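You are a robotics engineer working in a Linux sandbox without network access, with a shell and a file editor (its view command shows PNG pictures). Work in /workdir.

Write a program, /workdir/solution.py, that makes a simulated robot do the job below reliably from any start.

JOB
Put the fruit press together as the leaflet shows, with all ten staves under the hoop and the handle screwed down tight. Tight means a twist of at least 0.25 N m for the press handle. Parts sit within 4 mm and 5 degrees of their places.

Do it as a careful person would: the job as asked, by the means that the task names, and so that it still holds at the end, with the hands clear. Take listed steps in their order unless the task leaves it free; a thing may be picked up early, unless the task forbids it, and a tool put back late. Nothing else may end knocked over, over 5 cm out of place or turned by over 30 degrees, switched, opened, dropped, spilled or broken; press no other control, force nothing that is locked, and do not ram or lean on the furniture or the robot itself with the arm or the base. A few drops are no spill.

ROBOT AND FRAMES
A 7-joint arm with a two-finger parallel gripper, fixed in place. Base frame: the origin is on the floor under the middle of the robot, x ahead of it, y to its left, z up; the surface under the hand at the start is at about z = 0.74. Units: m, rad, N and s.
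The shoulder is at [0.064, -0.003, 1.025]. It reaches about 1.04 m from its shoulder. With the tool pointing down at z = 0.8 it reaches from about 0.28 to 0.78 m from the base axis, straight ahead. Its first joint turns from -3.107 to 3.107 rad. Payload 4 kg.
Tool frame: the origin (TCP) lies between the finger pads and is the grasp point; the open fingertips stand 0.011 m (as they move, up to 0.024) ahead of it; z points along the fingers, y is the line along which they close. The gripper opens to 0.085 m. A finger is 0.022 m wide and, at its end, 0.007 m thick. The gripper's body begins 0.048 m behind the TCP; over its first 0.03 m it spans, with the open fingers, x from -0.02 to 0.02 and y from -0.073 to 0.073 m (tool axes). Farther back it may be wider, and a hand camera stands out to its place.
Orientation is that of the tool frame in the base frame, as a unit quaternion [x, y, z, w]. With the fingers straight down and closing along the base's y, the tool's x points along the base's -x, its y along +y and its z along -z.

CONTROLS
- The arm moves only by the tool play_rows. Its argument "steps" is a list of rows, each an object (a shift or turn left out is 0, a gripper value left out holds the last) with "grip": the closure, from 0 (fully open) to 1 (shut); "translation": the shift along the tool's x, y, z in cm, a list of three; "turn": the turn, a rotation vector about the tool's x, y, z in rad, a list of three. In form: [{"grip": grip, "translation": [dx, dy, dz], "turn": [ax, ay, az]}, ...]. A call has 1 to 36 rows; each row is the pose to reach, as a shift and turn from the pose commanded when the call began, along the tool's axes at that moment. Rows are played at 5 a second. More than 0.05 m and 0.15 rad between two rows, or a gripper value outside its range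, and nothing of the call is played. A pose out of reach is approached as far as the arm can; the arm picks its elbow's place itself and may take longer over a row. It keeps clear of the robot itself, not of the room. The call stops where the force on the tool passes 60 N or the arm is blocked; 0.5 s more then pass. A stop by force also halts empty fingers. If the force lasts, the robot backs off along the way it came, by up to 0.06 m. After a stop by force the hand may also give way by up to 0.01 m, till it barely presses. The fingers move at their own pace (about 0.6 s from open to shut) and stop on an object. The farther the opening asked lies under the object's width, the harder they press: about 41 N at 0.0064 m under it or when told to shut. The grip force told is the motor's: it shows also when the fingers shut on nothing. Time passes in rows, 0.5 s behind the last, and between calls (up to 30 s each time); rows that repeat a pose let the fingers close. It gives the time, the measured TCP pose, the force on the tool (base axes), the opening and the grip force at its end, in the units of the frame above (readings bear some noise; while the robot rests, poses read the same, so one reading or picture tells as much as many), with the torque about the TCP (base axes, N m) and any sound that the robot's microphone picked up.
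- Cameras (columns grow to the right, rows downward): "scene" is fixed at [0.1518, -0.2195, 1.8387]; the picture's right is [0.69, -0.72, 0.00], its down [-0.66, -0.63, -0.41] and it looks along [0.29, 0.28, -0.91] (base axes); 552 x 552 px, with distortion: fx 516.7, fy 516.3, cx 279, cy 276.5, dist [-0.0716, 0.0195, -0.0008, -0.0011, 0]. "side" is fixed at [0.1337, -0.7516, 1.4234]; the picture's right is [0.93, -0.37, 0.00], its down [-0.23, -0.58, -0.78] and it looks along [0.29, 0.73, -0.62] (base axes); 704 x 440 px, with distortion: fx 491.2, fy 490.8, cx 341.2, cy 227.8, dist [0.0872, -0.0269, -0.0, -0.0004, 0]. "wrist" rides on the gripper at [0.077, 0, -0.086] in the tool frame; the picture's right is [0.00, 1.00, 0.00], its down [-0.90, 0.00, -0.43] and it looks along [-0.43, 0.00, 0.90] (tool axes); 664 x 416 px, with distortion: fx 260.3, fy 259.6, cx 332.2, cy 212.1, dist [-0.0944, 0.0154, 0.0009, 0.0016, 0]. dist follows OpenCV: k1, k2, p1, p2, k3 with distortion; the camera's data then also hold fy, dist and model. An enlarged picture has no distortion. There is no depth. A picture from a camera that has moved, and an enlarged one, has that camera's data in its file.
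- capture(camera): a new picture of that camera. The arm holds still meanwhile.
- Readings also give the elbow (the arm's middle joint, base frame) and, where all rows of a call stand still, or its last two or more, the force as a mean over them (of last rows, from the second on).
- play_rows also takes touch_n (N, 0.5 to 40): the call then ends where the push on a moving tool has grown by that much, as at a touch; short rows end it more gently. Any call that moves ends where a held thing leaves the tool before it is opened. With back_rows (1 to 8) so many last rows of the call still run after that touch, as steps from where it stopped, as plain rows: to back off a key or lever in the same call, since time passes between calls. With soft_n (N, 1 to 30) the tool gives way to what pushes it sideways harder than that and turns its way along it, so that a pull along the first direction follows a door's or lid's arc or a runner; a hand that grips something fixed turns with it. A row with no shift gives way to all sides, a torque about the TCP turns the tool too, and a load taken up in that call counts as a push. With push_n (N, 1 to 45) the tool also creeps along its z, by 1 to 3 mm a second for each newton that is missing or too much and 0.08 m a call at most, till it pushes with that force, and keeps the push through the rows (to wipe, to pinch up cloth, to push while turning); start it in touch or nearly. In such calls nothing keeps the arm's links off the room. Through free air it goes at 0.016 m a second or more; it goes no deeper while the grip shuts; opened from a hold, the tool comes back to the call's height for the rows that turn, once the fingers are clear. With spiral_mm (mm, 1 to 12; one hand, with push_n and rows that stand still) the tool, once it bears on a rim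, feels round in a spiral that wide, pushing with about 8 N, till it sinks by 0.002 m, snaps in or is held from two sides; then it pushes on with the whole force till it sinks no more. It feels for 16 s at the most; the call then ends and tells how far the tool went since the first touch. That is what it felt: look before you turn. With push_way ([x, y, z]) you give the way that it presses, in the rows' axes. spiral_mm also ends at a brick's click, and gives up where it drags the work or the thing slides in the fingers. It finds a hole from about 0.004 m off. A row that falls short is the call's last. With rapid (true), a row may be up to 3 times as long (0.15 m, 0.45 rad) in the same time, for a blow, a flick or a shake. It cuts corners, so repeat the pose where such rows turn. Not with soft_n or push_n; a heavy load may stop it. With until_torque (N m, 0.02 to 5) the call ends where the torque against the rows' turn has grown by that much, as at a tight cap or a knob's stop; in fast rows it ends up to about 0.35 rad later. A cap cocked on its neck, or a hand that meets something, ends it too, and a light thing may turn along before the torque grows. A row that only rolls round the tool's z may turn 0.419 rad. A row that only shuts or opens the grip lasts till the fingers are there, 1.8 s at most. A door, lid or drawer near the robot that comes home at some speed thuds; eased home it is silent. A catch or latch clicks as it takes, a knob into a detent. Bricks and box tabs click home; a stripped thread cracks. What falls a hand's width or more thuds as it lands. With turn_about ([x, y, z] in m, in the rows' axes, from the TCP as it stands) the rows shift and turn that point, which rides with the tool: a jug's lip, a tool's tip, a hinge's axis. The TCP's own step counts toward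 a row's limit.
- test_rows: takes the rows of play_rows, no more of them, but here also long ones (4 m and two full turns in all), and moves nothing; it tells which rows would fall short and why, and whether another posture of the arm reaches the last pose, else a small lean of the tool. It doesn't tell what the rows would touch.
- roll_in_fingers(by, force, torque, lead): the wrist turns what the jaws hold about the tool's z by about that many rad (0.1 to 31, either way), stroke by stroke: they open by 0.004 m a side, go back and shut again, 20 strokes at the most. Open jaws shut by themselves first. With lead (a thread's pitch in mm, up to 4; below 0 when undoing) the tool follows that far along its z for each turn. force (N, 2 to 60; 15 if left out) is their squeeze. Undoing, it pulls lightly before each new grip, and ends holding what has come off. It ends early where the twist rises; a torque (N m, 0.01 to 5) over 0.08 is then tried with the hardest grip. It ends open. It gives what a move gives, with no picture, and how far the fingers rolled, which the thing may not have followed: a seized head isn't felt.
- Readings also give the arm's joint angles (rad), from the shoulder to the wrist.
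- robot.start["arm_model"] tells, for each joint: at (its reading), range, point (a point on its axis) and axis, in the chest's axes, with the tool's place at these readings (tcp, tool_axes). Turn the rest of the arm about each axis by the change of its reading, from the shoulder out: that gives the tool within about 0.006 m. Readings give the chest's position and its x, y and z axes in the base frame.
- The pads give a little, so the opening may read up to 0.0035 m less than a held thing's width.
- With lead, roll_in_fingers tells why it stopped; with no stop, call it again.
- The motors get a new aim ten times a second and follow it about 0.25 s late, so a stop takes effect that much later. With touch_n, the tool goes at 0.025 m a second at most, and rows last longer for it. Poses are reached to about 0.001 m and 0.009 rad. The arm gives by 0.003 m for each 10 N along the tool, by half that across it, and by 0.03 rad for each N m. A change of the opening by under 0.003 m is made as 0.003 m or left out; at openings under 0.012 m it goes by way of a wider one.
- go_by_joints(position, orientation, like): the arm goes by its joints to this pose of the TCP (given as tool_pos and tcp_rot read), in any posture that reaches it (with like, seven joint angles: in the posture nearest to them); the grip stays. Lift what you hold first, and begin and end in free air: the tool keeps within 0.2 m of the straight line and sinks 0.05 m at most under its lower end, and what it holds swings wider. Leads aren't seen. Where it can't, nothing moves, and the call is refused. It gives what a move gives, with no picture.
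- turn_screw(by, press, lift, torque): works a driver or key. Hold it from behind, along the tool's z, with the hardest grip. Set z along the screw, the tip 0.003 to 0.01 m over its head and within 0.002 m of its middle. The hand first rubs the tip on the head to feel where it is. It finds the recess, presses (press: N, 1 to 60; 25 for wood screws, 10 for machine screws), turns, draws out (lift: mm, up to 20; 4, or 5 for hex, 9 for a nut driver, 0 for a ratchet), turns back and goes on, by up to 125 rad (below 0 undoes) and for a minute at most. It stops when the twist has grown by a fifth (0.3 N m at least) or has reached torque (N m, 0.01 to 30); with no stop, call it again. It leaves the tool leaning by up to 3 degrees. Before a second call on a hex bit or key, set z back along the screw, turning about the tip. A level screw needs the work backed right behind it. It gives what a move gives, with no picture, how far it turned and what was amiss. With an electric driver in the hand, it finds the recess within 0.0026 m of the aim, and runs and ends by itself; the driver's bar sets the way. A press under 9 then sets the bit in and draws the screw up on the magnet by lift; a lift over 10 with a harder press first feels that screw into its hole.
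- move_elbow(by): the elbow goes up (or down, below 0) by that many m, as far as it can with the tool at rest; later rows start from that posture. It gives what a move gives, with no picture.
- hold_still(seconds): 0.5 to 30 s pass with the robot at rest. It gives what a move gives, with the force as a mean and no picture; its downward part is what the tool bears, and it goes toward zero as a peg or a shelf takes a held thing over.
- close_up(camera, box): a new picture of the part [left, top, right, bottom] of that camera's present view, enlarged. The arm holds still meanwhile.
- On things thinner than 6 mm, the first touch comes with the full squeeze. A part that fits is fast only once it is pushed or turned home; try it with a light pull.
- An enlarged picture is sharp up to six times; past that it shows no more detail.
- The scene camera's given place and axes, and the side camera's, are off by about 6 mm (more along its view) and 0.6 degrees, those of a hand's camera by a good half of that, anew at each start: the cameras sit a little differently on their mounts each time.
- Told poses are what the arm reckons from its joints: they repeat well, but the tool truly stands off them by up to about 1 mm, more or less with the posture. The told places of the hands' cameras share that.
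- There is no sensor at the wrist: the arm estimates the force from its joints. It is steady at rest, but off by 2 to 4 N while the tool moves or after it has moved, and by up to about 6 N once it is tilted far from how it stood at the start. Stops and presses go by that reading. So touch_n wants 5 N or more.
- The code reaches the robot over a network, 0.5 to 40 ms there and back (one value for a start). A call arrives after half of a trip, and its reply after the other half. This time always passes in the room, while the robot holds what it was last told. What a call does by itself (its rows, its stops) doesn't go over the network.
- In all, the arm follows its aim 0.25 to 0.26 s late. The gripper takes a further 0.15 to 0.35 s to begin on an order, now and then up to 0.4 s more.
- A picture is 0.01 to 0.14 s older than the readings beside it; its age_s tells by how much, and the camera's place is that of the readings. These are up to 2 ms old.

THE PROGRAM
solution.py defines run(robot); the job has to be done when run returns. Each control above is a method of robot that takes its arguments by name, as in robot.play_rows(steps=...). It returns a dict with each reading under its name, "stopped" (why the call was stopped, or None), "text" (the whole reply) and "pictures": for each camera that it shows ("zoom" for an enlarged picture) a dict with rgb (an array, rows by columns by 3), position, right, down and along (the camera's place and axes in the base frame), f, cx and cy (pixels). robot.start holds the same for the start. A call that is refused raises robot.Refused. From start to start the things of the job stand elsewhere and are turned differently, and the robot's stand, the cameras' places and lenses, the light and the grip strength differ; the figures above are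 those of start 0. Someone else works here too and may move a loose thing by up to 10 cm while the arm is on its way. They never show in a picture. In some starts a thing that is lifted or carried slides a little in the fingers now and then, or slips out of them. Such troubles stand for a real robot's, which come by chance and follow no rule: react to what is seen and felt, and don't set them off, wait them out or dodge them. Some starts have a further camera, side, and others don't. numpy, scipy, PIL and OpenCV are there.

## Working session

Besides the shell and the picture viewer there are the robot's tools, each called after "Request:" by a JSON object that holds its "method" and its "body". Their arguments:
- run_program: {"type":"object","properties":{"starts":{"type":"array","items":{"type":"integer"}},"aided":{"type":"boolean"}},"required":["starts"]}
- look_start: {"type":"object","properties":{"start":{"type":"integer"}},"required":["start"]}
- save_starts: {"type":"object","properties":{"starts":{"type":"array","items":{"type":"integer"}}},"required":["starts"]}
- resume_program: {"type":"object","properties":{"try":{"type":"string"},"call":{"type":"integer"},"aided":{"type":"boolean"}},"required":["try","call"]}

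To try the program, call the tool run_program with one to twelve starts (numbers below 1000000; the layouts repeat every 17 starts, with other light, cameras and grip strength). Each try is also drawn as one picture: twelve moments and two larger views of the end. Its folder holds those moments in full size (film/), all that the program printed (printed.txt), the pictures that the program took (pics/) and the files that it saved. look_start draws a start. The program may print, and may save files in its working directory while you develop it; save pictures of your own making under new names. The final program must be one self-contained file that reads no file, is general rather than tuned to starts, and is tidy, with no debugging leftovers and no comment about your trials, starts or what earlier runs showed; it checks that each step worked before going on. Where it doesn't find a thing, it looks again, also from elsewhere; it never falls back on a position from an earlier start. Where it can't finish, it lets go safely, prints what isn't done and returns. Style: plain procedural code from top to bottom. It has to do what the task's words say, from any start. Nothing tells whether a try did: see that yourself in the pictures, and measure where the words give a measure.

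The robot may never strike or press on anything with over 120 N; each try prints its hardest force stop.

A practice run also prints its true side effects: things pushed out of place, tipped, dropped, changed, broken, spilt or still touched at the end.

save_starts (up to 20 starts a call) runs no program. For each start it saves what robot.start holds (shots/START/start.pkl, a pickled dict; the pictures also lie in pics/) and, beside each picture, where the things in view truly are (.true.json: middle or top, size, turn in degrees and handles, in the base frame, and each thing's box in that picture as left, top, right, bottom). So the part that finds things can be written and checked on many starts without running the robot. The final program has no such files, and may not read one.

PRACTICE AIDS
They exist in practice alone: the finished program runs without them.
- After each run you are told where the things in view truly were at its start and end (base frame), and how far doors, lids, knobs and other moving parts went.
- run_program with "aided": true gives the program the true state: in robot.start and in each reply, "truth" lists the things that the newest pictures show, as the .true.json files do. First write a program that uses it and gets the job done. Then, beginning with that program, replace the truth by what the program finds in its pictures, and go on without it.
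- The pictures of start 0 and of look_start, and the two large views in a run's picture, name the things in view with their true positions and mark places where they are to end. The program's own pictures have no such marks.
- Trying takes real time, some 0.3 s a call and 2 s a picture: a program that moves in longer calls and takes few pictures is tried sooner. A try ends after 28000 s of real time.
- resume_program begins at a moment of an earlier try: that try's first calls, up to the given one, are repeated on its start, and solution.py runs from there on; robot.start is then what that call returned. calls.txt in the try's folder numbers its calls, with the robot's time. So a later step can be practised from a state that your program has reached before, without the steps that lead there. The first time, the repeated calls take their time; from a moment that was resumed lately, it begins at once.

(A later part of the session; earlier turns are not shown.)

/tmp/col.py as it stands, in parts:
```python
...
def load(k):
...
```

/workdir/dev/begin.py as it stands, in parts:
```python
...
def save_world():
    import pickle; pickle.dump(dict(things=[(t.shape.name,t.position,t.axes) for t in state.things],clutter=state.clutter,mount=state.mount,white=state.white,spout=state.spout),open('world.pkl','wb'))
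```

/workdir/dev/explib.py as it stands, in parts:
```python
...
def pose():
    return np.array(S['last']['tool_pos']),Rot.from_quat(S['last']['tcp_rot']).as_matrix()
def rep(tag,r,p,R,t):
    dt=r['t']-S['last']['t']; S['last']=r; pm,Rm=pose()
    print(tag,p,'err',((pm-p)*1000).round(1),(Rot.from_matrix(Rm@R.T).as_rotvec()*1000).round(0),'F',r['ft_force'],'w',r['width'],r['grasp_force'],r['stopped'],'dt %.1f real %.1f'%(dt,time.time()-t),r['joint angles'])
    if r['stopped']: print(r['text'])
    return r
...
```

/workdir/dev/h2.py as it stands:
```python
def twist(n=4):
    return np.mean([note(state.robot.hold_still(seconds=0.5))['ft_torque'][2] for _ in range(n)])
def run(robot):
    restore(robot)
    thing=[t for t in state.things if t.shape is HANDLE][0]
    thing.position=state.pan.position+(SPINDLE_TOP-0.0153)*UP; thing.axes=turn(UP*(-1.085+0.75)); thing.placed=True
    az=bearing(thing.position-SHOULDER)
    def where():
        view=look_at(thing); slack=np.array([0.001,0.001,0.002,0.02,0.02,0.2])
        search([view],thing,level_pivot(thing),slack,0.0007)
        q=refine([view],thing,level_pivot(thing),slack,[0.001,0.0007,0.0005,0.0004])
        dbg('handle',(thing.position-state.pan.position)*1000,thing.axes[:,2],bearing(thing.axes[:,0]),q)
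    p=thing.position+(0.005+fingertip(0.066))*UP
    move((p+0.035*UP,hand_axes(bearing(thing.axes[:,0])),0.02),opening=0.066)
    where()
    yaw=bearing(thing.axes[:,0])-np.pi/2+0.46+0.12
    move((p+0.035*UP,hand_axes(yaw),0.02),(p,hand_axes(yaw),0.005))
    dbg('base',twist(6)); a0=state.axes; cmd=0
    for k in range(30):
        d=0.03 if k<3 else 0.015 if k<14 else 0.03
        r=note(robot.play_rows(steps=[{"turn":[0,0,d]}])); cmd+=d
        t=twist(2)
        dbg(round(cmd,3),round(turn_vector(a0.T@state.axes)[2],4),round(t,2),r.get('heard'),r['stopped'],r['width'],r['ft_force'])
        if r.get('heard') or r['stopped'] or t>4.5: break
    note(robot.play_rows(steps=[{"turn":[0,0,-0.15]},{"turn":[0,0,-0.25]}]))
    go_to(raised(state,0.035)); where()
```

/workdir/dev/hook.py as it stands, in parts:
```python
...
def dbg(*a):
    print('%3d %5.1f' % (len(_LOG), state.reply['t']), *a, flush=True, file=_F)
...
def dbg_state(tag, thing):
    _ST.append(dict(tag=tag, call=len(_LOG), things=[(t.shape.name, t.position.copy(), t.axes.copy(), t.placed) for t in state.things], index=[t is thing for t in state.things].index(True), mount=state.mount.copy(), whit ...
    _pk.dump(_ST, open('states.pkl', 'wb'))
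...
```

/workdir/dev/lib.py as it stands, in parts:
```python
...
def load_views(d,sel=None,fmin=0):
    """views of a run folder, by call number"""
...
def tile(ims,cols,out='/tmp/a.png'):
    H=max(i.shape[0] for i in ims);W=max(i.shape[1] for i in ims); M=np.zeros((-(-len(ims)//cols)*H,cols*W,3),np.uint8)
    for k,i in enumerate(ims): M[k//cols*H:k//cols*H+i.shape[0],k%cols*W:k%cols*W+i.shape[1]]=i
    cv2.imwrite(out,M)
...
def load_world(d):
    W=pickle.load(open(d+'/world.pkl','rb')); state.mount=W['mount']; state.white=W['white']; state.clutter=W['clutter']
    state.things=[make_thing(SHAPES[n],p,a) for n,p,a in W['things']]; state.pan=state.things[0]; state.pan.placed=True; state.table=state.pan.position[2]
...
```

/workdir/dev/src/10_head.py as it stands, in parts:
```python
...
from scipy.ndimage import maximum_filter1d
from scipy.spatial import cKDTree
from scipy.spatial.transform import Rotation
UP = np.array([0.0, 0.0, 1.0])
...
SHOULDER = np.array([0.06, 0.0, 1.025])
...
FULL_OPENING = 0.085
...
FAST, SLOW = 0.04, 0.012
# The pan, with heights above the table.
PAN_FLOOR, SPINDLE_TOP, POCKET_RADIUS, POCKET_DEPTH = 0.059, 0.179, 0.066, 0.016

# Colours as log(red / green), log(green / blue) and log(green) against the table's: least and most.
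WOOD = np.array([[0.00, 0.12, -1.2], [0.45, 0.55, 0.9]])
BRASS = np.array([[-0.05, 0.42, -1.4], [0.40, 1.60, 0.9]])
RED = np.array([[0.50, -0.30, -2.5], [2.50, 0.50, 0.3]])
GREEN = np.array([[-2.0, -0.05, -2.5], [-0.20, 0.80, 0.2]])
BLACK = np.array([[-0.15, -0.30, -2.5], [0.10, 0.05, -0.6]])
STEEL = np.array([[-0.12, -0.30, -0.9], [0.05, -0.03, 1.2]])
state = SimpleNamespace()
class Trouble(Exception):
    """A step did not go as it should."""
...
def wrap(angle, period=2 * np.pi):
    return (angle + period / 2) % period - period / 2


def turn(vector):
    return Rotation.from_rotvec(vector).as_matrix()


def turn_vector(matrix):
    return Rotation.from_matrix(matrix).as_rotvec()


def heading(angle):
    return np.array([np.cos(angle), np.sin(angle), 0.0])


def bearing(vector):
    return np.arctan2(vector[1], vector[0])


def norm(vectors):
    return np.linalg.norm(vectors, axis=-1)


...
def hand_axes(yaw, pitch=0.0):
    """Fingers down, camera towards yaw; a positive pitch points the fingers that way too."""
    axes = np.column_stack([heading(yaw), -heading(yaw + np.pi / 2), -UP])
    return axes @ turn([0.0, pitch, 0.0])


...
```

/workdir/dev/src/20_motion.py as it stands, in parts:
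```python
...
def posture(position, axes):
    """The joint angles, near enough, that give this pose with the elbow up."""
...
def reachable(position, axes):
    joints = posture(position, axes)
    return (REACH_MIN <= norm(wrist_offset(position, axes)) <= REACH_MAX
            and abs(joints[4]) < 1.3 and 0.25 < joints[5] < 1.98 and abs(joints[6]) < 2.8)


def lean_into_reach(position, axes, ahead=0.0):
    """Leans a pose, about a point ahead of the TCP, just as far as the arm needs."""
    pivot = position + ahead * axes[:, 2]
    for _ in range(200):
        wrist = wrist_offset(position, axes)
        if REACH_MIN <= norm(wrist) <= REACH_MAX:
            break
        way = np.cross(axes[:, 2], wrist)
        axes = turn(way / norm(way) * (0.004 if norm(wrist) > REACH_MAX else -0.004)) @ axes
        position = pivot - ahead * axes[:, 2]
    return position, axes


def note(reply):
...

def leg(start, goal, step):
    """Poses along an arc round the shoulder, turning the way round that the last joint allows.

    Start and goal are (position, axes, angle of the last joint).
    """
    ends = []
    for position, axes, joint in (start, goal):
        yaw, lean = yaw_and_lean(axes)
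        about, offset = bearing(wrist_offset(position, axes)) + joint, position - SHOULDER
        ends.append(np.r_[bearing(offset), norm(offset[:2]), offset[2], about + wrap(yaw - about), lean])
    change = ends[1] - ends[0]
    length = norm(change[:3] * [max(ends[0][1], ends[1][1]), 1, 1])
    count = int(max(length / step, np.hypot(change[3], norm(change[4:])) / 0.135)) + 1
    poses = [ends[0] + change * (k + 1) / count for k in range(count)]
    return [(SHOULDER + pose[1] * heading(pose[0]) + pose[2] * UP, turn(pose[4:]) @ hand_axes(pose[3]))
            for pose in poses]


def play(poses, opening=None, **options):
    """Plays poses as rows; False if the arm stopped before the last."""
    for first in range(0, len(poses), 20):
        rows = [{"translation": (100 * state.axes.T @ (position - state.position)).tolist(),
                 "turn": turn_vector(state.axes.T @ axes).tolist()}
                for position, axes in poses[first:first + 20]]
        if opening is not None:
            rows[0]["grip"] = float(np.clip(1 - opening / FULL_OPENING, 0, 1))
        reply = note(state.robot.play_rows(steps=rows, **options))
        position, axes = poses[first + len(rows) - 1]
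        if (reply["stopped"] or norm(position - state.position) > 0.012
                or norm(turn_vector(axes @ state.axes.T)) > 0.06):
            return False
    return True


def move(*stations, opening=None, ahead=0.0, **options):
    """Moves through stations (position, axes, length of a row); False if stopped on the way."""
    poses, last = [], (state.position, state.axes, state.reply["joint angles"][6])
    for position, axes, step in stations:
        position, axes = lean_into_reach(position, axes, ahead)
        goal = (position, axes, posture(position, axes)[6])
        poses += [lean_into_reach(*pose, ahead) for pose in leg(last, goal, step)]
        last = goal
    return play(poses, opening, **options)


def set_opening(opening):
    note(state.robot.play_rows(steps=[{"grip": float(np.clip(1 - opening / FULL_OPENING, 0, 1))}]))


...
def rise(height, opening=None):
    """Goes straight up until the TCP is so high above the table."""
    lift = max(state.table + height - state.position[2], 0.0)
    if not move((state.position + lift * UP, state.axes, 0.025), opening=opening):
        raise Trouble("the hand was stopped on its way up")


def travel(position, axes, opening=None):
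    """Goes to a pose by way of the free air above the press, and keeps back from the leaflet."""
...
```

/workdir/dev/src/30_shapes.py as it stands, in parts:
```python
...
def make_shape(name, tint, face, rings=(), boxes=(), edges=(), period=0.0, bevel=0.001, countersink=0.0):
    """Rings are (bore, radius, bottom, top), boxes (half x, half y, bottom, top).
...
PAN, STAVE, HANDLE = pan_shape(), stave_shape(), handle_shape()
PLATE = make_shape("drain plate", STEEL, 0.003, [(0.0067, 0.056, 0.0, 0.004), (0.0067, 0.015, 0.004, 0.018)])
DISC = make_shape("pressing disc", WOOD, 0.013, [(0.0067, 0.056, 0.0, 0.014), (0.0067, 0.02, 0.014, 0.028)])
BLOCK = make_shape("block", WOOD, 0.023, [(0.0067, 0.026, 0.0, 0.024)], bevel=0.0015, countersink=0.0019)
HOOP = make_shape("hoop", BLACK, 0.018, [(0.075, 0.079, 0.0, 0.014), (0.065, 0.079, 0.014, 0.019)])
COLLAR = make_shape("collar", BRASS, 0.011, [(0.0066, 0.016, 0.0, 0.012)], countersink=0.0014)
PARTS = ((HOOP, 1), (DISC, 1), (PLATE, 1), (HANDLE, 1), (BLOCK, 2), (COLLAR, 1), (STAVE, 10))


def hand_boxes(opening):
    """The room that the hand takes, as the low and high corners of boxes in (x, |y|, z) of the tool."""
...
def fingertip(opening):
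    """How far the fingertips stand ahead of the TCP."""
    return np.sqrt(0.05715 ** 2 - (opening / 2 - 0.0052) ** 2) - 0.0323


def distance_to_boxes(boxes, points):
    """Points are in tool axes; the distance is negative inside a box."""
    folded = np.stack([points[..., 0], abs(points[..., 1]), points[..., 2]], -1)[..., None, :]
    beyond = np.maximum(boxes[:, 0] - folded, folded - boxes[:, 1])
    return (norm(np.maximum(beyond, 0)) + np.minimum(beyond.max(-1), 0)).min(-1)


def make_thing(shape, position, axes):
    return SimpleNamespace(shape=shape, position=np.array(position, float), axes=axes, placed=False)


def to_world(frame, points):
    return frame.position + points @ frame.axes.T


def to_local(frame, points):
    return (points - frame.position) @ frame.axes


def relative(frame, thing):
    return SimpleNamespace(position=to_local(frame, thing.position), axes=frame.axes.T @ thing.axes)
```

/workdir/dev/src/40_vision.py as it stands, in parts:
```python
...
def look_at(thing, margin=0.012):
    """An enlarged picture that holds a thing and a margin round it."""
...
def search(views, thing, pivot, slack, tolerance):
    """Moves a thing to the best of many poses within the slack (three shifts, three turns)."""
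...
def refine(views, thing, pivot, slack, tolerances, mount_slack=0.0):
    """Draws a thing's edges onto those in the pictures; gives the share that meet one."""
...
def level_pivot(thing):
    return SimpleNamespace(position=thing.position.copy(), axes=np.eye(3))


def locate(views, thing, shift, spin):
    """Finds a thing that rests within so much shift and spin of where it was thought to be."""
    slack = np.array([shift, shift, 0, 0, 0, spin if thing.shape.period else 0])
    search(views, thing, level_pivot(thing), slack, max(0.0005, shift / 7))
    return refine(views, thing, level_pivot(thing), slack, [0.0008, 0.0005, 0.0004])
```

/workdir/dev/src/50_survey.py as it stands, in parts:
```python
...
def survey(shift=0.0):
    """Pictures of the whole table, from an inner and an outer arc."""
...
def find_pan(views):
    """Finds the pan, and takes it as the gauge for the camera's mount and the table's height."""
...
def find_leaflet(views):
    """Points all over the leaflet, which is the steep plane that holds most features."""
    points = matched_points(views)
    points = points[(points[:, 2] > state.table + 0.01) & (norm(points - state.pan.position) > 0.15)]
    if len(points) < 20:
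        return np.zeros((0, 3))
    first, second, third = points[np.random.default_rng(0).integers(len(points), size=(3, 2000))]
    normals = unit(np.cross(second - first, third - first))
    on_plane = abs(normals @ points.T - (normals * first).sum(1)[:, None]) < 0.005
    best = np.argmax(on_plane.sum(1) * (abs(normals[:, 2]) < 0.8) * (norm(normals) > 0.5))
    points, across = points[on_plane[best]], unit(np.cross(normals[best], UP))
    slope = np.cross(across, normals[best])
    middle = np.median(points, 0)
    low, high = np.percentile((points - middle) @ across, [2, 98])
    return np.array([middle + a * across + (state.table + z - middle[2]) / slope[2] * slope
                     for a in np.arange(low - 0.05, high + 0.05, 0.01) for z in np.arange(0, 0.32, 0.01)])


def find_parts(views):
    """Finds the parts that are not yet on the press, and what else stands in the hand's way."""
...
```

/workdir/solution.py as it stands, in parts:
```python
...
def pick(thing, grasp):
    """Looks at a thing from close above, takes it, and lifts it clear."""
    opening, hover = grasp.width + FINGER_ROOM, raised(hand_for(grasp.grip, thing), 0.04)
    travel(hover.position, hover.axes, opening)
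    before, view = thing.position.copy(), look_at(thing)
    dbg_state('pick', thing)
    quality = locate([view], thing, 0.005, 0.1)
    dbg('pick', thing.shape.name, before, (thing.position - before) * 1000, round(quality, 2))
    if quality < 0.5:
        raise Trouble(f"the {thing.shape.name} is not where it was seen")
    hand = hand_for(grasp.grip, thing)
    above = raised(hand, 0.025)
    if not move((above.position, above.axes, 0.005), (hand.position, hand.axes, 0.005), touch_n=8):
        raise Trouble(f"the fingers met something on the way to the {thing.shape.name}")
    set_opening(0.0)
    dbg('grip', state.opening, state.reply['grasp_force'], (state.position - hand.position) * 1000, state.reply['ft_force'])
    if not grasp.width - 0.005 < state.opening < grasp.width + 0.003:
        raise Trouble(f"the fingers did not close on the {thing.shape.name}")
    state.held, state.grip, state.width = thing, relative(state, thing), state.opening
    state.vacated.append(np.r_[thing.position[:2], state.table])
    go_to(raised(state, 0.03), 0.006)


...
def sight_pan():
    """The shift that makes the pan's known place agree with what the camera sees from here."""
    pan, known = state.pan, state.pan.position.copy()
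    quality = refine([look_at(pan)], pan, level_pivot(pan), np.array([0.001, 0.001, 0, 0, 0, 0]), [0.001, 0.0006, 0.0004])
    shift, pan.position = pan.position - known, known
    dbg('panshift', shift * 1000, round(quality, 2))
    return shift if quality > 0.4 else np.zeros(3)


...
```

View /tmp/a.png

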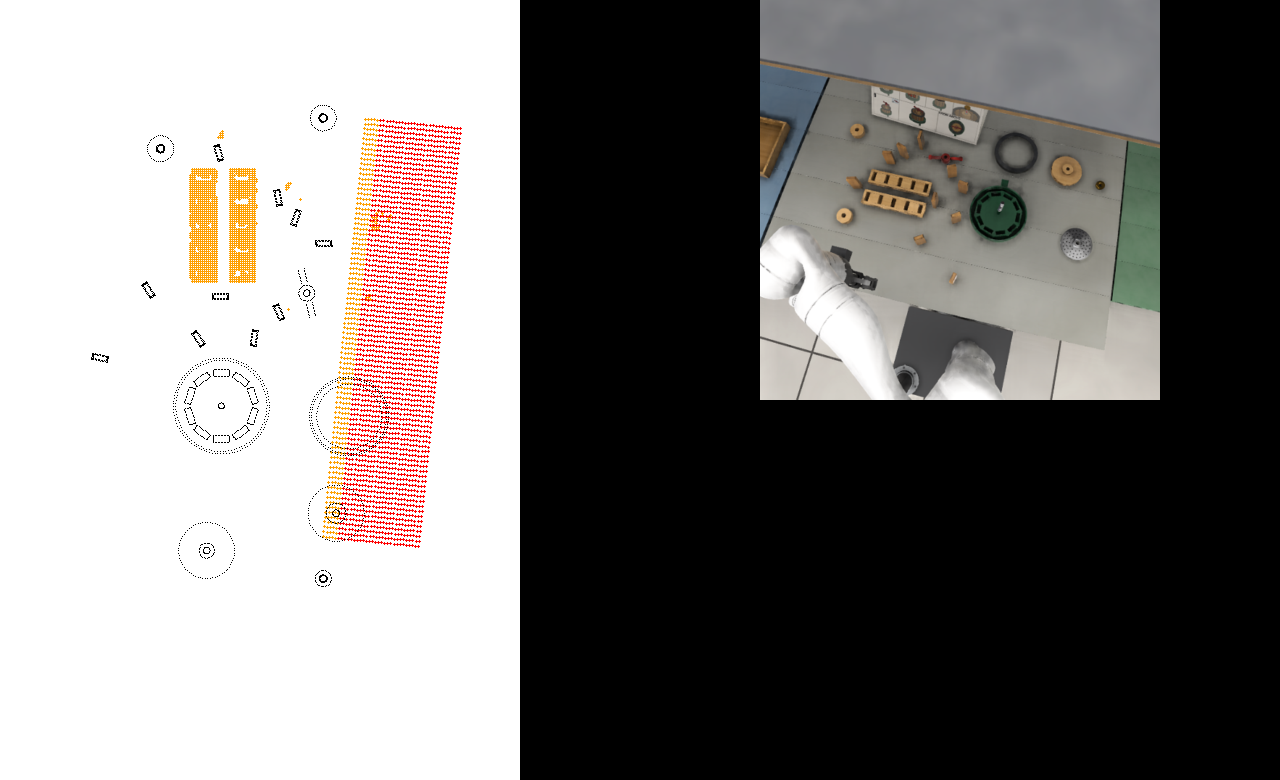

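```bash
cd /workdir && python3 - <<'EOF'
import re
f='dev/src/50_survey.py'; s=open(f).read()
s=s.replace("""(points[:, 2] > state.table + 0.01) & (norm""","""(points[:, 2] > state.table + 0.035) & (norm""")
s=s.replace("""    low, high = np.percentile((points - middle) @ across, [2, 98])
""","""    along = np.sort((points - middle) @ across)
    low, high = max(np.split(along, np.nonzero(np.diff(along) > 0.05)[0] + 1), key=len)[[0, -1]]
""")
s=s.replace("np.arange(low - 0.05, high + 0.05, 0.01)","np.arange(low - 0.04, high + 0.04, 0.01)")
open(f,'w').write(s)
f='dev/src/30_shapes.py'; s=open(f).read()
s=s.replace("""PLATE = make_shape("drain plate", STEEL, 0.003, [(0.0067, 0.056, 0.0, 0.004), (0.0067, 0.015, 0.004, 0.018)])""","""PLATE = make_shape("drain plate", STEEL, 0.003, [(0.0067, 0.056, 0.0, 0.004), (0.0067, 0.015, 0.004, 0.018)],
                   bevel=0.0003)""")
s=s.replace("""(0.065, 0.079, 0.014, 0.019)])""","""(0.065, 0.079, 0.014, 0.019)], bevel=0.0003)""")
open(f,'w').write(s)
EOF
cat > /tmp/t12.py <<'EOF'
exec(open('/workdir/dev/lib.py').read())
for d in sorted(glob.glob('/workdir/runs/011_*'))+sorted(glob.glob('/workdir/runs/009_*')):
    load_world(d)
    V=list(load_views(d,range(1,28)).values())[:16]
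    P=find_leaflet(V); b=P[P[:,2]<state.table+0.001]; t=P[P[:,2]>state.table+0.305]
    print(d[-11:],len(V),b[0],b[-1],round(norm(b[0]-b[-1]),3),t[0]-b[0])
st,L=pickle.load(open('/workdir/runs/011_start0/log.pkl','rb'))
for i in (235,236,237): print(L[i][2]['t'],L[i][2]['tool_pos'],len(L[i][1]['steps']),L[i][2]['stopped'])
EOF
python3 /tmp/t12.py; cd runs/011_start0/pics; ls *zoom.png | sed -n '62,80p' | tr '\n' ' '; python3 - <<'EOF'
exec(open('/workdir/dev/lib.py').read())
V=load_views('/workdir/runs/011_start0',range(238,252)); print(V.keys())
tile([v.rgb[:,:,::-1] for v in V.values()][:6],2)
EOF
```

```text
/011_start0 16 [0.7351 0.5223 0.7401] [0.7645 0.0632 0.7401] 0.46 [0.193  0.0123 0.31  ]
011_start13 16 [ 0.8278 -0.2165  0.7401] [0.8052 0.253  0.7401] 0.47 [0.1847 0.0089 0.31  ]
011_start24 16 [ 0.8362 -0.0822  0.7395] [0.7953 0.4061 0.7395] 0.49 [0.191 0.016 0.31 ]
011_start25 16 [0.7677 0.1087 0.7393] [0.7988 0.4473 0.7393] 0.34 [ 0.1778 -0.0163  0.31  ]
011_start26 16 [0.817  0.576  0.7404] [0.8077 0.1461 0.7404] 0.43 [ 0.1822 -0.0039  0.31  ]
011_start27 16 [0.8072 0.4445 0.7404] [ 0.7454 -0.0215  0.7404] 0.47 [ 0.174  -0.0231  0.31  ]
/009_start0 16 [0.7711 0.0499 0.7404] [0.7394 0.5189 0.7404] 0.47 [0.18   0.0122 0.31  ]
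009_start12 16 [0.7871 0.4547 0.7402] [ 0.8607 -0.0095  0.7402] 0.47 [0.1785 0.0283 0.31  ]
009_start13 16 [0.8068 0.2556 0.7399] [ 0.8298 -0.2138  0.7399] 0.47 [0.186  0.0091 0.31  ]
/009_start7 16 [ 0.8383 -0.0791  0.7399] [0.7993 0.3893 0.7399] 0.47 [0.1871 0.0156 0.31  ]
408.9 [0.4219, 0.1086, 0.8448] 1 None
410.6 [0.4217, 0.1088, 0.8744] 6 None
413.4 [0.5738, -0.014, 1.0436] 16 stopped in row 12: the held thing left the tool; the commanded pose is now the measured one
163_zoom.png 165_zoom.png 166_zoom.png 171_zoom.png 173_zoom.png 179_zoom.png 181_zoom.png 182_zoom.png 186_zoom.png 190_zoom.png 195_zoom.png 197_zoom.png 198_zoom.png 203_zoom.png 205_zoom.png 210_zoom.png 213_zoom.png 214_zoom.png 218_zoom.png dict_keys([239, 243, 244, 246, 247, 249, 250])
```

View /tmp/a.png

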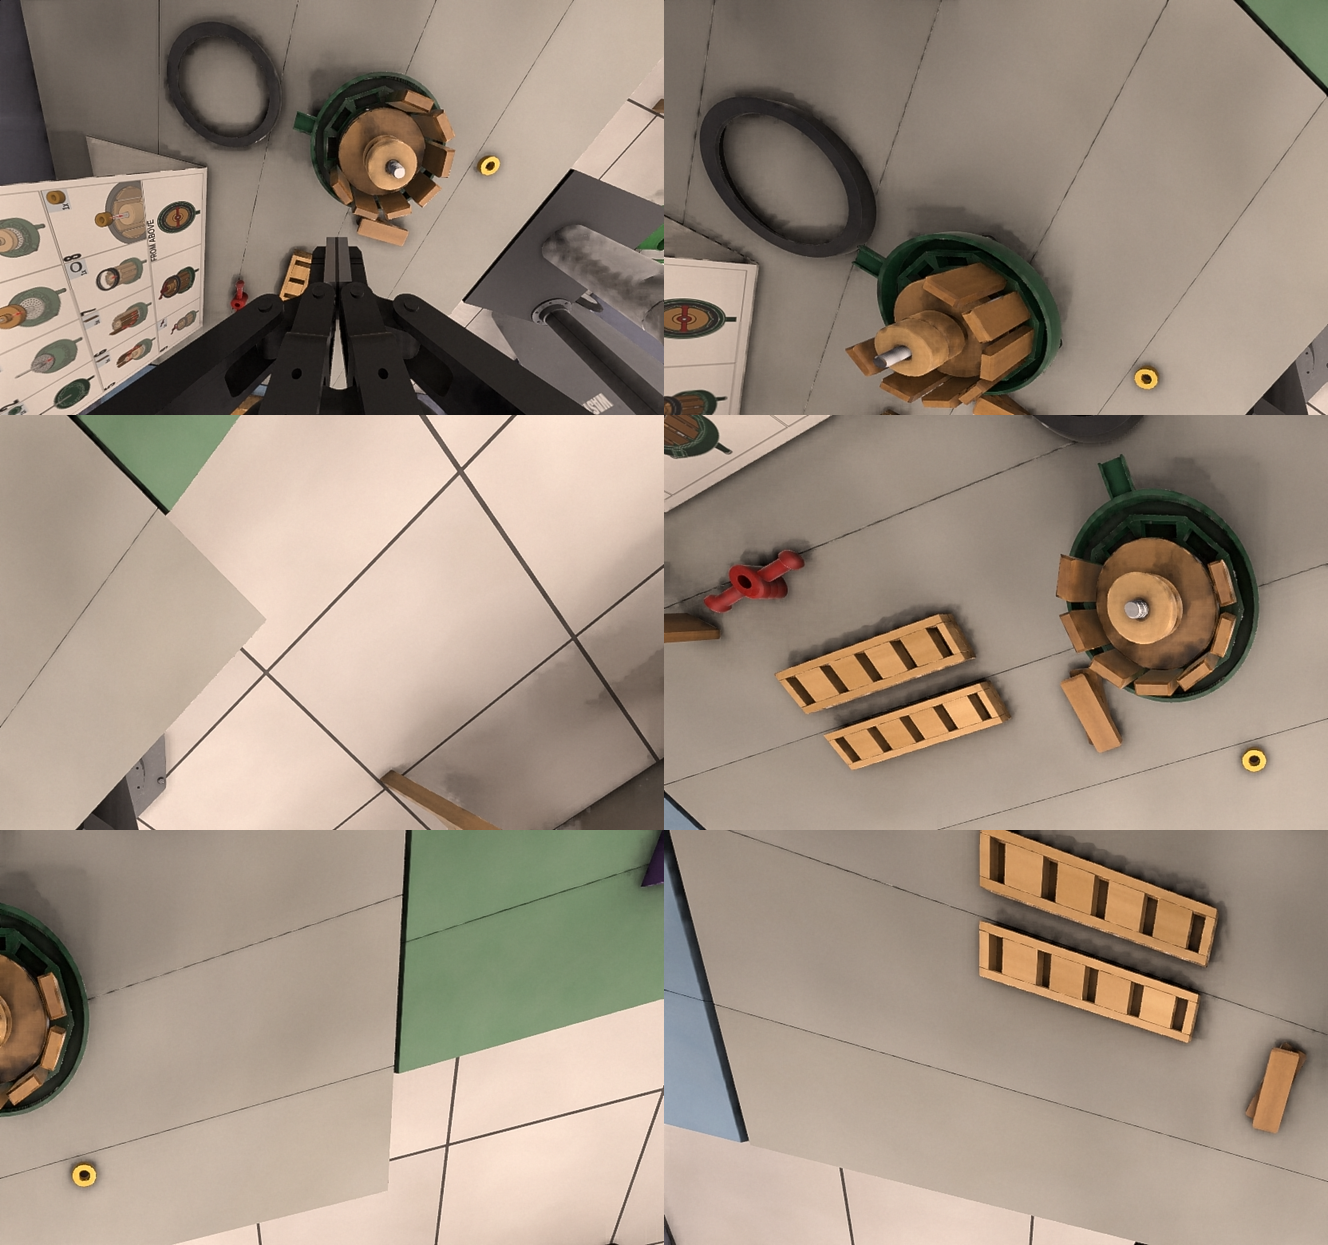

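```bash
cd /workdir/dev && cp -r src src_v1 && sed -i 's/np.diff(along) > 0.05/np.diff(along) > 0.09/' src/50_survey.py && cat > src/60_plan.py <<'EOF'
# ---------------------------------------------------------------- planning

FINGER_ROOM = 0.011
UPSIDE_DOWN = np.diag([1.0, -1.0, -1.0])


def obstacles(point, without):
    points = np.vstack([state.clutter] + [to_world(thing, thing.shape.hull)
                                          for thing in state.things if thing is not without])
    return points[norm((points - point)[:, :2]) < 0.3]


def clearance(hand, opening, points):
    return distance_to_boxes(hand_boxes(opening), to_local(hand, points)).min(initial=1.0)


def clears_table(hand, opening):
    boxes, slope = hand_boxes(opening), hand.axes[2] * [1, 0, 1]
    lowest = hand.position[2] + (boxes * slope).min(1).sum(1) - boxes[:, 1, 1] * abs(hand.axes[2, 1]) - state.table
    return lowest[0] > 0.0005 and lowest[2:].min() > 0.008


def lean_of(pose):
    return np.arccos(np.clip(-pose.axes[2, 2], -1, 1))


def hand_for(grip, pose):
    """Where the hand has to be so that a thing held in this grip has that pose."""
    axes = pose.axes @ grip.axes.T
    return SimpleNamespace(position=pose.position - axes @ grip.position, axes=axes)


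def raised(pose, height):
    return SimpleNamespace(position=pose.position + height * UP, axes=pose.axes)


def holds(shape):
    """The ways to take a shape, in its own axes: (hand's axes, point that the fingers pass, width, depth)."""
    top, all_round = shape.height * UP, np.arange(24) * np.pi / 12
    if shape is HANDLE:
        return [(hand_axes(yaw), top, 0.032, 0.016) for yaw in (0, np.pi)]
    if shape is HOOP:
        return [(hand_axes(yaw), top + side * 0.072 * heading(yaw + np.pi / 2), 0.014, 0.009)
                for yaw in all_round for side in (-1, 1)]
    if shape is not STAVE:
        _, radius, bottom, _ = shape.rings[-1]
        return [(hand_axes(yaw), top, 2 * radius, min(shape.height - bottom - 0.0018, 0.016)) for yaw in all_round]
    ways = []
    for quarter in range(4):
        width, thickness = (0.012, 0.032) if quarter % 2 else (0.032, 0.012)
        axes = hand_axes(quarter * np.pi / 2)
        ways.append((axes, top, width, 0.016))
        for side in (-1, 1):
            sideways = axes @ turn([0.0, side * np.pi / 2, 0.0])
            ways += [(sideways, along * UP - thickness / 2 * sideways[:, 2], width, depth)
                     for along in (0.015, 0.0475, 0.08) for depth in (min(thickness - 0.0013, 0.018), 0.008)]
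    return ways


def grasps(thing):
    """The grasps that the arm can reach and that leave room for the hand, cheapest first."""
    points, own, found = obstacles(thing.position, thing), to_world(thing, thing.shape.hull), []
    ways = [way for way in holds(thing.shape) if thing.axes[2] @ way[0][:, 2] < -0.5]
    for pitch in np.arange(-0.2, 0.75 if stands(thing) else 1.05, 0.1):
        options = []
        for straight, top, width, depth in ways:
            axes, opening = straight @ turn([0.0, pitch, 0.0]), width + FINGER_ROOM
            sunk = depth - (0.004 if thing.shape is HOOP else 0.011) * abs(np.sin(pitch))
            place = top + 0.25 * sunk * straight[:, 2] + axes[:, 2] * (0.75 * sunk / np.cos(pitch) - fingertip(width))
            hand = SimpleNamespace(position=to_world(thing, place), axes=thing.axes @ axes)
            if (sunk > 0.0015 and clears_table(hand, width) and clearance(hand, opening, own) > 0.001
                    and all(reachable(hand.position + lift * UP, hand.axes) for lift in (0.0, 0.04))):
                room = clearance(hand, opening, points)
                if room > 0.003:
                    cost = (lean_of(hand) / 2 + 60 * max(0.018 - room, 0) + 0.08 * wrist_turn(hand)
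                            + 40 * max(0.0107 - depth, 0) + state.variety * state.chance.random())
                    options.append(SimpleNamespace(grip=relative(hand, thing), width=width, cost=cost, axes=hand.axes))
        found += sorted(options, key=lambda grasp: grasp.cost)[:8]
    return sorted(found, key=lambda grasp: grasp.cost)


def wrist_turn(hand):
    return abs(posture(hand.position, hand.axes)[6])


def plan(thing, choices, goals):
    """The cheapest grasp and goal that go together, with the height from which the thing is let go."""
    best = None
    for grasp in choices:
        options = []
        for goal in goals if not best or grasp.cost < best.cost else []:
            hand = hand_for(grasp.grip, goal)
            if (lean_of(hand) < goal.most_lean and grasp.width < goal.most_width
                    and clears_table(raised(hand, goal.most_gap), grasp.width)
                    and all(reachable(hand.position + lift * UP, hand.axes) for lift in (0.0, goal.entry + 0.004))):
                spin = norm(turn_vector(hand.axes @ grasp.axes.T))
                options.append((grasp.cost + goal.cost + lean_of(hand) / 2 + 0.05 * spin + 0.08 * wrist_turn(hand),
                                hand, goal))
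        for cost, hand, goal in sorted(options, key=lambda option: option[0])[:8]:
            points = obstacles(goal.position, thing)
            points = points[points[:, 2] > hand.position[2] - 0.08]
            for gap in np.arange(0, goal.most_gap + 1e-6, 0.002):
                if best and cost + 30 * gap >= best.cost:
                    break
                high = raised(hand, gap)
                if clears_table(high, grasp.width) and clearance(high, grasp.width + 0.008, points) > goal.room:
                    best = SimpleNamespace(thing=thing, grasp=grasp, goal=goal, gap=gap, cost=cost + 30 * gap)
    return best


def make_goal(position, axes, entry=0.0, enough=-0.005, most_gap=0.0, room=0.004, **others):
    """A place for a thing.

    The thing enters it from so high above, and is safe once it has sunk by
    enough; the hand may let go short of the place by a gap.
    """
    others = {"on_press": True, "most_lean": 1.05, "most_width": FULL_OPENING, "cost": 0.0, **others}
    return SimpleNamespace(position=position, axes=axes, entry=entry, enough=enough, most_gap=most_gap, room=room,
                           **others)


def on_press(shape):
    return [thing for thing in state.things if thing.placed and thing.shape is shape]


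def stack_height():
    return PAN_FLOOR + sum(thing.shape.height for shape in (PLATE, DISC, BLOCK, COLLAR) for thing in on_press(shape))


def goals_on_press(shape):
    if shape is STAVE:
        goals = []
        for k in range(2, 7) if len(on_press(STAVE)) < 5 else range(7, 12):
            yaw = state.spout + (k + 0.5) * np.pi / 5
            pocket = state.pan.position + POCKET_RADIUS * heading(yaw) + (PAN_FLOOR - POCKET_DEPTH) * UP
            if all(norm(pocket - stave.position) > 0.02 for stave in on_press(STAVE)):
                goals += [make_goal(pocket, turn(UP * (yaw + flip)), POCKET_DEPTH, 0.011,
                                    most_lean=0.32, most_width=0.02) for flip in (0, np.pi)]
        return goals
    if shape is HOOP:
        height, limits = PAN_FLOOR - POCKET_DEPTH + STAVE.height - 0.014, (0.014, 0.005, 0.006, 0.0005)
    elif shape is HANDLE:
        height, limits = SPINDLE_TOP - THREAD_START, (THREAD_START, 0.0045, 0.0, 0.004)
    else:
        height, limits = stack_height(), (SPINDLE_TOP - stack_height(), 0.011, 0.06, 0.006)
    return [make_goal(state.pan.position + height * UP, turn(UP * k * np.pi / 12), *limits) for k in range(24)]


def goals_on_table(thing, lying=False):
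    """Roomy spots within easy reach, on the part of the table over which the parts were spread."""
    spots = np.array([[x, y, state.table] for x in np.arange(0.3, 0.72, 0.02) for y in np.arange(-0.5, 0.6, 0.02)])
    spots = spots[state.spread.find_simplex(spots[:, :2]) >= 0]
    points = np.vstack([state.clutter] + [to_world(other, other.shape.hull) for other in state.things])
    rooms = cKDTree(points[:, :2]).query(spots[:, :2])[0] - (0.05 if lying else thing.shape.radius)
    costs = 10 * np.maximum(0.07 - rooms, 0) + 2 * abs(norm((spots - SHOULDER)[:, :2]) - 0.48) + 9 * (rooms < 0.012)
    goals = []
    while len(goals) < 100 and costs.min() < 9:
        spot, cost = spots[np.argmin(costs)], costs.min()
        costs[norm(spots - spot) < 0.08] = 9
        if lying:
            attitudes = [turn(UP * (bearing(spot - SHOULDER) + side)) @ turn([0.0, np.pi / 2, 0.0]) @ turn(UP * roll)
                         for side in (-np.pi / 2, np.pi / 2) for roll in np.arange(4) * np.pi / 2]
        else:
            attitudes = [turn(UP * k * np.pi / 6) @ flip for k in range(12)
                         for flip in (np.eye(3), UPSIDE_DOWN)[:1 + (thing.shape is STAVE and not stands(thing))]]
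        for axes in attitudes:
            position = spot - axes[:, 2] * [1, 1, 0] * thing.shape.height / 2 - UP * (thing.shape.hull @ axes[2]).min()
            goals.append(make_goal(position, axes, most_gap=0.004 * lying, on_press=False, cost=cost))
    return goals


EOF
cat > src/70_act.py <<'EOF'
# ---------------------------------------------------------------- handling

NUDGES = 0.0016 * np.array([[0, 0, 0], [0, 0, 0], [1, 0, 0], [-1, 0, 0], [0, 1, 0], [0, -1, 0]])


def go_to(hand, step=SLOW, **options):
    return move((hand.position, hand.axes, step), **options)


def pick(thing, grasp):
    """Looks at a thing from close above, takes it, and lifts it clear."""
    hover = raised(hand_for(grasp.grip, thing), 0.04)
    travel(hover.position, hover.axes, grasp.width + FINGER_ROOM)
    view = look_at(thing)
    dbg_state('pick', thing); before = thing.position.copy()
    quality = locate([view], thing, 0.005, 0.1)
    dbg('pick', thing.shape.name, before, (thing.position - before) * 1000, round(quality, 2))
    if quality < 0.55:
        raise Trouble(f"the {thing.shape.name} is not where it was seen")
    hand = hand_for(grasp.grip, thing)
    if not move((hand.position + 0.025 * UP, hand.axes, 0.005), (hand.position, hand.axes, 0.005), touch_n=8):
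        if state.position[2] - hand.position[2] > 0.002:
            raise Trouble(f"the fingers met something on the way to the {thing.shape.name}")
    set_opening(0.0)
    dbg('grip', state.opening, state.reply['grasp_force'], (state.position - hand.position) * 1000, state.reply['ft_force'])
    if not grasp.width - 0.004 < state.opening < grasp.width + 0.003:
        raise Trouble(f"the fingers did not close on the {thing.shape.name}")
    state.held, state.grip, state.width = thing, grasp.grip, state.opening
    if not go_to(raised(state, 0.03), 0.006):
        raise Trouble(f"the {thing.shape.name} does not come free")


def measure_grip():
    """Sees how the held thing lies in the fingers, in which it may have slid."""
    thing = state.held
    view = look_at(thing)
    pads = SimpleNamespace(position=to_world(state, (fingertip(state.width) - 0.006) * UP), axes=state.axes)
    dbg_state('held', thing); before = relative(pads, thing)
    give = 0.004 if thing.shape is STAVE else 0.015
    fits = []
    for shift, pitch in ((0.0015, 0.02), (0.005, 0.06), (0.01, 0.2), (0.01, 0.2)):
        slack = np.array([shift, 0.0005, shift, give, pitch, give])
        if fits:
            search([view], thing, pads, slack, shift / 8)
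        quality = refine([view], thing, pads, slack, [0.001, 0.0007, 0.0005, 0.0004, 0.0003])
        fits.append((quality - 0.04 * len(fits), relative(state, thing)))
    quality, grip = max(fits, key=lambda fit: fit[0])
    if quality > 0.5:
        state.grip = grip
    note(state.reply)
    dbg('held', (relative(pads, thing).position - before.position) * 1000, turn_vector(relative(pads, thing).axes @ before.axes.T), np.round([f[0] for f in fits], 2))
    return quality


def sight_pan():
    """The shift that makes the pan's known place agree with what the camera sees from here."""
    pan, known = state.pan, state.pan.position.copy()
    slack = np.array([0.001, 0.001, 0, 0, 0, 0])
    quality = refine([look_at(pan)], pan, level_pivot(pan), slack, [0.001, 0.0006, 0.0004])
    shift, pan.position = pan.position - known, known
    dbg('panshift', shift * 1000, round(quality, 2))
    return shift if quality > 0.4 else np.zeros(3)


def lower(goal, gap):
    """Lowers the held thing into its place; where it catches, lifts it, looks again and retries."""
    thing, clear = state.held, goal.entry + 0.005
    for nudge in NUDGES:
        measure_grip()
        hand = hand_for(state.grip, goal)
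        if thing.position[2] - goal.position[2] > clear + 0.02:
            go_to(raised(hand, thing.position[2] - goal.position[2]), 0.004)
        if not go_to(raised(hand, clear), 0.005, touch_n=8):
            dbg('caught high', (thing.position - goal.position) * 1000)
            go_to(raised(state, 0.025))
            continue
        aim = SimpleNamespace(position=goal.position + nudge + (sight_pan() if goal.on_press else 0), axes=goal.axes)
        measure_grip()
        hand = hand_for(state.grip, aim)
        dbg('over', (thing.position - aim.position) * 1000, turn_vector(thing.axes @ goal.axes.T))
        move(*[(hand.position + height * UP, hand.axes, step) for height, step in
               ((clear, 0.002), (max(goal.entry - 0.005, gap), 0.0015), (gap, 0.004))], touch_n=8)
        dbg('down', (thing.position - aim.position) * 1000, turn_vector(thing.axes @ goal.axes.T), state.reply['ft_force'])
        if goal.position[2] + goal.entry - thing.position[2] > goal.enough:
            return
        go_to(raised(state, 0.008), 0.004)
    raise Trouble(f"the {thing.shape.name} does not go into its place")


def put(goal, gap):
    """Takes the held thing to its place, lets go, and sees that it stays there."""
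    thing = state.held
    high = raised(hand_for(state.grip, goal), STAVE.height + 0.012 if thing.shape is STAVE else goal.entry + 0.015)
    travel(high.position, high.axes)
    lower(goal, gap)
    state.held = None
    set_opening(state.width + 0.009)
    rise(state.position[2] - state.table + 0.05)
    thing.position, thing.axes = goal.position, goal.axes
    view = look_at(thing)
    dbg_state('after', thing)
    if not is_at([view], thing, goal):
        raise Trouble(f"the {thing.shape.name} is not where it was put")
    thing.placed = goal.on_press
    right_way_up(thing)


def carry(plans):
    """Carries out the cheapest of some plans; False if there is none."""
    best = min(filter(None, plans), key=lambda each: each.cost, default=None)
    if best:
        dbg('plan', best.thing.shape.name, 'press' if best.goal.on_press else best.goal.position, round(best.cost, 2), 'lean', round(lean_of(best.grasp), 2), round(lean_of(hand_for(best.grasp.grip, best.goal)), 2), 'gap', best.gap, 'width', best.grasp.width)
        pick(best.thing, best.grasp)
        put(best.goal, best.gap)
    return bool(best)


def stand_up(thing):
    """Stands a fallen thing on the table; a stave may first have to be laid where the hand can tip it."""
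    if thing.shape is STAVE and not plan(thing, grasps(thing), goals_on_table(thing)):
        carry([plan(thing, grasps(thing), goals_on_table(thing, lying=True))])
    return carry([plan(thing, grasps(thing), goals_on_table(thing))])


def fit_part(shape):
    """Takes a loose part of this shape to the press, by way of a handier spot if need be."""
    fallen = [thing for thing in state.things if not thing.placed and not stands(thing)]
    for thing in sorted(fallen, key=lambda thing: -middle_of(thing)[2]):
        stand_up(thing)
    loose = [thing for thing in state.things if thing.shape is shape and not thing.placed and stands(thing)]
    for _ in range(2):
        choices = [(thing, grasps(thing)) for thing in loose]
        if carry([plan(thing, ways, goals_on_press(shape)) for thing, ways in choices]):
            return
        if not carry([plan(thing, ways, goals_on_table(thing)) for thing, ways in choices]):
            break
    raise Trouble(f"no {shape.name} is to be seen where the hand can get at it")


def free_hand():
    """Sets down whatever the hand still holds, and takes the hand up."""
    thing = state.held
    if thing and state.opening > 0.005:
        state.width = state.opening
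        rise(SPINDLE_TOP + 0.125)
        measure_grip()
        grasp = SimpleNamespace(grip=state.grip, width=state.width, axes=state.axes, cost=0.0)
        best = (plan(thing, [grasp], goals_on_table(thing))
                or plan(thing, [grasp], goals_on_table(thing, lying=True)))
        if best:
            put(best.goal, best.gap)
    if state.held and state.opening > 0.005:
        go_to(raised(state, state.table - state.position[2]), 0.005, touch_n=8)
    state.held = None
    if state.reply["grasp_force"] > 5:
        set_opening(state.opening + 0.009)
    rise(SPINDLE_TOP + 0.125)


# -------------------------------------------------------------- the handle

def twist_handle(angle, row, torque):
    """Turns the gripped handle clockwise, bearing down lightly; True if it resists with that torque."""
    count = int(np.ceil(abs(angle) / row))
    rows = [{"turn": [0.0, 0.0, angle * (k + 1) / count]} for k in range(count)]
    reply = note(state.robot.play_rows(steps=rows, push_n=5, until_torque=torque))
    dbg('twist', state.position - state.pan.position, bearing(state.axes[:, 0]), reply['ft_torque'], reply['ft_force'], reply['width'], reply.get('heard'))
    return "torque" in (reply["stopped"] or "")


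def sight_handle(handle):
    """Finds how high the handle is on the spindle, and which way it points."""
    view, fits = look_at(handle, 0.02), []
    slack = np.array([0.001, 0.001, 0.003, 0.02, 0.02, 0.12])
    for spin in np.arange(16) * np.pi / 16:
        guess = make_thing(HANDLE, handle.position, turn(UP * (bearing(handle.axes[:, 0]) + spin)))
        state.things.remove(handle)
        search([view], guess, level_pivot(guess), slack, 0.0007)
        fits.append((refine([view], guess, level_pivot(guess), slack, [0.001, 0.0007, 0.0005, 0.0004]), guess))
        state.things.append(handle)
    quality, seen = max(fits, key=lambda fit: fit[0])
    dbg('handle', (seen.position - state.pan.position) * 1000, bearing(seen.axes[:, 0]), round(quality, 2))
    if quality < 0.6:
        handle.placed = False
        raise Trouble("the handle is not on the spindle")
    handle.position, handle.axes = np.r_[state.pan.position[:2], seen.position[2]], turn(UP * bearing(seen.axes[:, 0]))


def screw_down(handle):
    """Screws the handle down by half turns, until it sits on the collar and resists twice over."""
    start = bearing(handle.position - SHOULDER) + np.pi / 2
    for stroke in range(14):
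        axes = hand_axes(start + wrap(bearing(handle.axes[:, 0]) - start, np.pi))
        grip = handle.position + (HANDLE.height - 0.016 + fingertip(0.032)) * UP
        if not stroke:
            travel(grip + 0.03 * UP, axes, 0.046)
            sight_handle(handle)
            axes = hand_axes(start + wrap(bearing(handle.axes[:, 0]) - start, np.pi))
        if not (move((grip + 0.03 * UP, axes, SLOW), spin=0.4) and move((grip, axes, 0.005), touch_n=8)):
            raise Trouble("the fingers met something on the way to the handle")
        set_opening(0.0)
        if abs(state.opening - 0.032) > 0.004:
            raise Trouble("the fingers did not close on the handle")
        resists = twist_handle(np.pi, 0.2, GOAL_TORQUE) and twist_handle(0.6, 0.04, GOAL_TORQUE)
        set_opening(0.046)
        rise(grip[2] - state.table + 0.03)
        sight_handle(handle)
        if resists and handle.position[2] - state.table < stack_height() + 0.0025:
            return
        if resists:
            raise Trouble("the handle binds above the collar")
    raise Trouble("the handle turns without getting tight")


EOF
cat > src/90_main.py <<'EOF'
# ----------------------------------------------------------------- the job

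def begin(robot):
    state.robot, state.held, state.things, state.pan, state.spread = robot, None, [], None, None
    state.mount, state.table, state.chance, state.variety = np.zeros(6), 0.74, np.random.default_rng(0), 0.0
    note(robot.start)
    picture = robot.start["pictures"]["wrist"]
    state.lens = relative(state, SimpleNamespace(
        position=np.array(picture["position"]),
        axes=np.column_stack([picture["right"], picture["down"], picture["along"]])))
    state.lens.focal, state.lens.centre = picture["f"], np.array([picture["cx"], picture["cy"]])
    state.lens.size = np.array(picture["rgb"].shape[1::-1])


def parts_to_fit():
    return [shape for shape, count in ASSEMBLY for _ in range(count - len(on_press(shape)))]


def run(robot):
    begin(robot)
    setbacks, least_left, tight = 0, np.inf, False
    while not tight and setbacks < MOST_SETBACKS:
        try:
            free_hand()
            views = survey(0.15 * (setbacks % 3 - 1) if setbacks else 0.0)
            if not state.pan:
                find_pan(views)
            find_parts(views)
            dbg(save_world())
            while parts_to_fit():
                fit_part(parts_to_fit()[0])
            screw_down(on_press(HANDLE)[0])
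            tight = True
        except (Trouble, robot.Refused) as trouble:
            print(f"Setback: {trouble}.")
            dbg('TROUBLE', trouble, state.position, state.opening, state.reply.get('heard')); dbg_look()
            setbacks = setbacks + 1 if len(parts_to_fit()) >= least_left else 1
            least_left = min(least_left, len(parts_to_fit()))
            state.variety = 0.2 * (setbacks - 1)
    for _ in range(3):
        try:
            free_hand()
            break
        except (Trouble, robot.Refused) as trouble:
            print(f"Setback: {trouble}.")
    if tight:
        print("The press is put together and its handle is tight.")
    else:
        print("Not done:", ", ".join([f"fit {shape.name}" for shape in parts_to_fit()] + ["tighten handle"]))
EOF
python3 - <<'EOF'
f='src/10_head.py'; s=open(f).read()
s=s.replace("""PAN_FLOOR, SPINDLE_TOP, POCKET_RADIUS, POCKET_DEPTH = 0.059, 0.179, 0.066, 0.016
""","""PAN_FLOOR, SPINDLE_TOP, POCKET_RADIUS, POCKET_DEPTH = 0.059, 0.179, 0.066, 0.016
THREAD_START = 0.009

# The handle has to take 0.25 N m; the margin covers the noise of the torque reading.
GOAL_TORQUE = 0.5
MOST_SETBACKS = 7
""").replace("import cKDTree","import Delaunay, cKDTree")
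open(f,'w').write(s)
f='src/20_motion.py'; s=open(f).read()
s=s.replace("def leg(start, goal, step):","def leg(start, goal, step, spin):").replace("norm(change[4:])) / 0.135)","norm(change[4:])) / spin)")
s=s.replace("opening=None, ahead=0.0, **options):","opening=None, spin=0.135, **options):")
s=s.replace("lean_into_reach(position, axes, ahead)\n        goal","lean_into_reach(position, axes)\n        goal").replace("[lean_into_reach(*pose, ahead) for pose in leg(last, goal, step)]","[lean_into_reach(*pose) for pose in leg(last, goal, step, spin)]")
s=s.replace('''def lean_into_reach(position, axes, ahead=0.0):
    """Leans a pose, about a point ahead of the TCP, just as far as the arm needs."""
    pivot = position + ahead * axes[:, 2]
''','''def lean_into_reach(position, axes):
    """Leans a pose about the TCP, just as far as the arm needs."""
''').replace("        position = pivot - ahead * axes[:, 2]\n","")
s=s.replace("""        position, axes = poses[first + len(rows) - 1]
""","""        if state.held and abs(state.opening - state.width) > 0.003:
            raise Trouble(f"the {state.held.shape.name} has slipped from the grip")
        position, axes = poses[first + len(rows) - 1]
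""")
open(f,'w').write(s)
f='src/30_shapes.py'; s=open(f).read()
s=s.replace("""PARTS = ((HOOP, 1), (DISC, 1), (PLATE, 1), (HANDLE, 1), (BLOCK, 2), (COLLAR, 1), (STAVE, 10))
""","""ASSEMBLY = ((PLATE, 1), (DISC, 1), (BLOCK, 2), (STAVE, 10), (HOOP, 1), (COLLAR, 1), (HANDLE, 1))
""")
s=s.replace('''def to_world(frame''','''def middle_of(thing):
    return thing.position + thing.shape.height / 2 * thing.axes[:, 2]


def stands(thing):
    return thing.axes[2, 2] > 0.995 and thing.position[2] < state.table + 0.004


def right_way_up(thing):
    """A stave is the same at both ends, so its higher end counts as its top."""
    if thing.shape is STAVE and thing.axes[2, 2] < 0:
        thing.position, thing.axes = to_world(thing, STAVE.height * UP), thing.axes * [1, -1, -1]


def to_world(frame''')
open(f,'w').write(s)
EOF
grep -n "ahead" src/20_motion.py; sed -n 1,3p hook.py
```

```text
# ---- development hook
```

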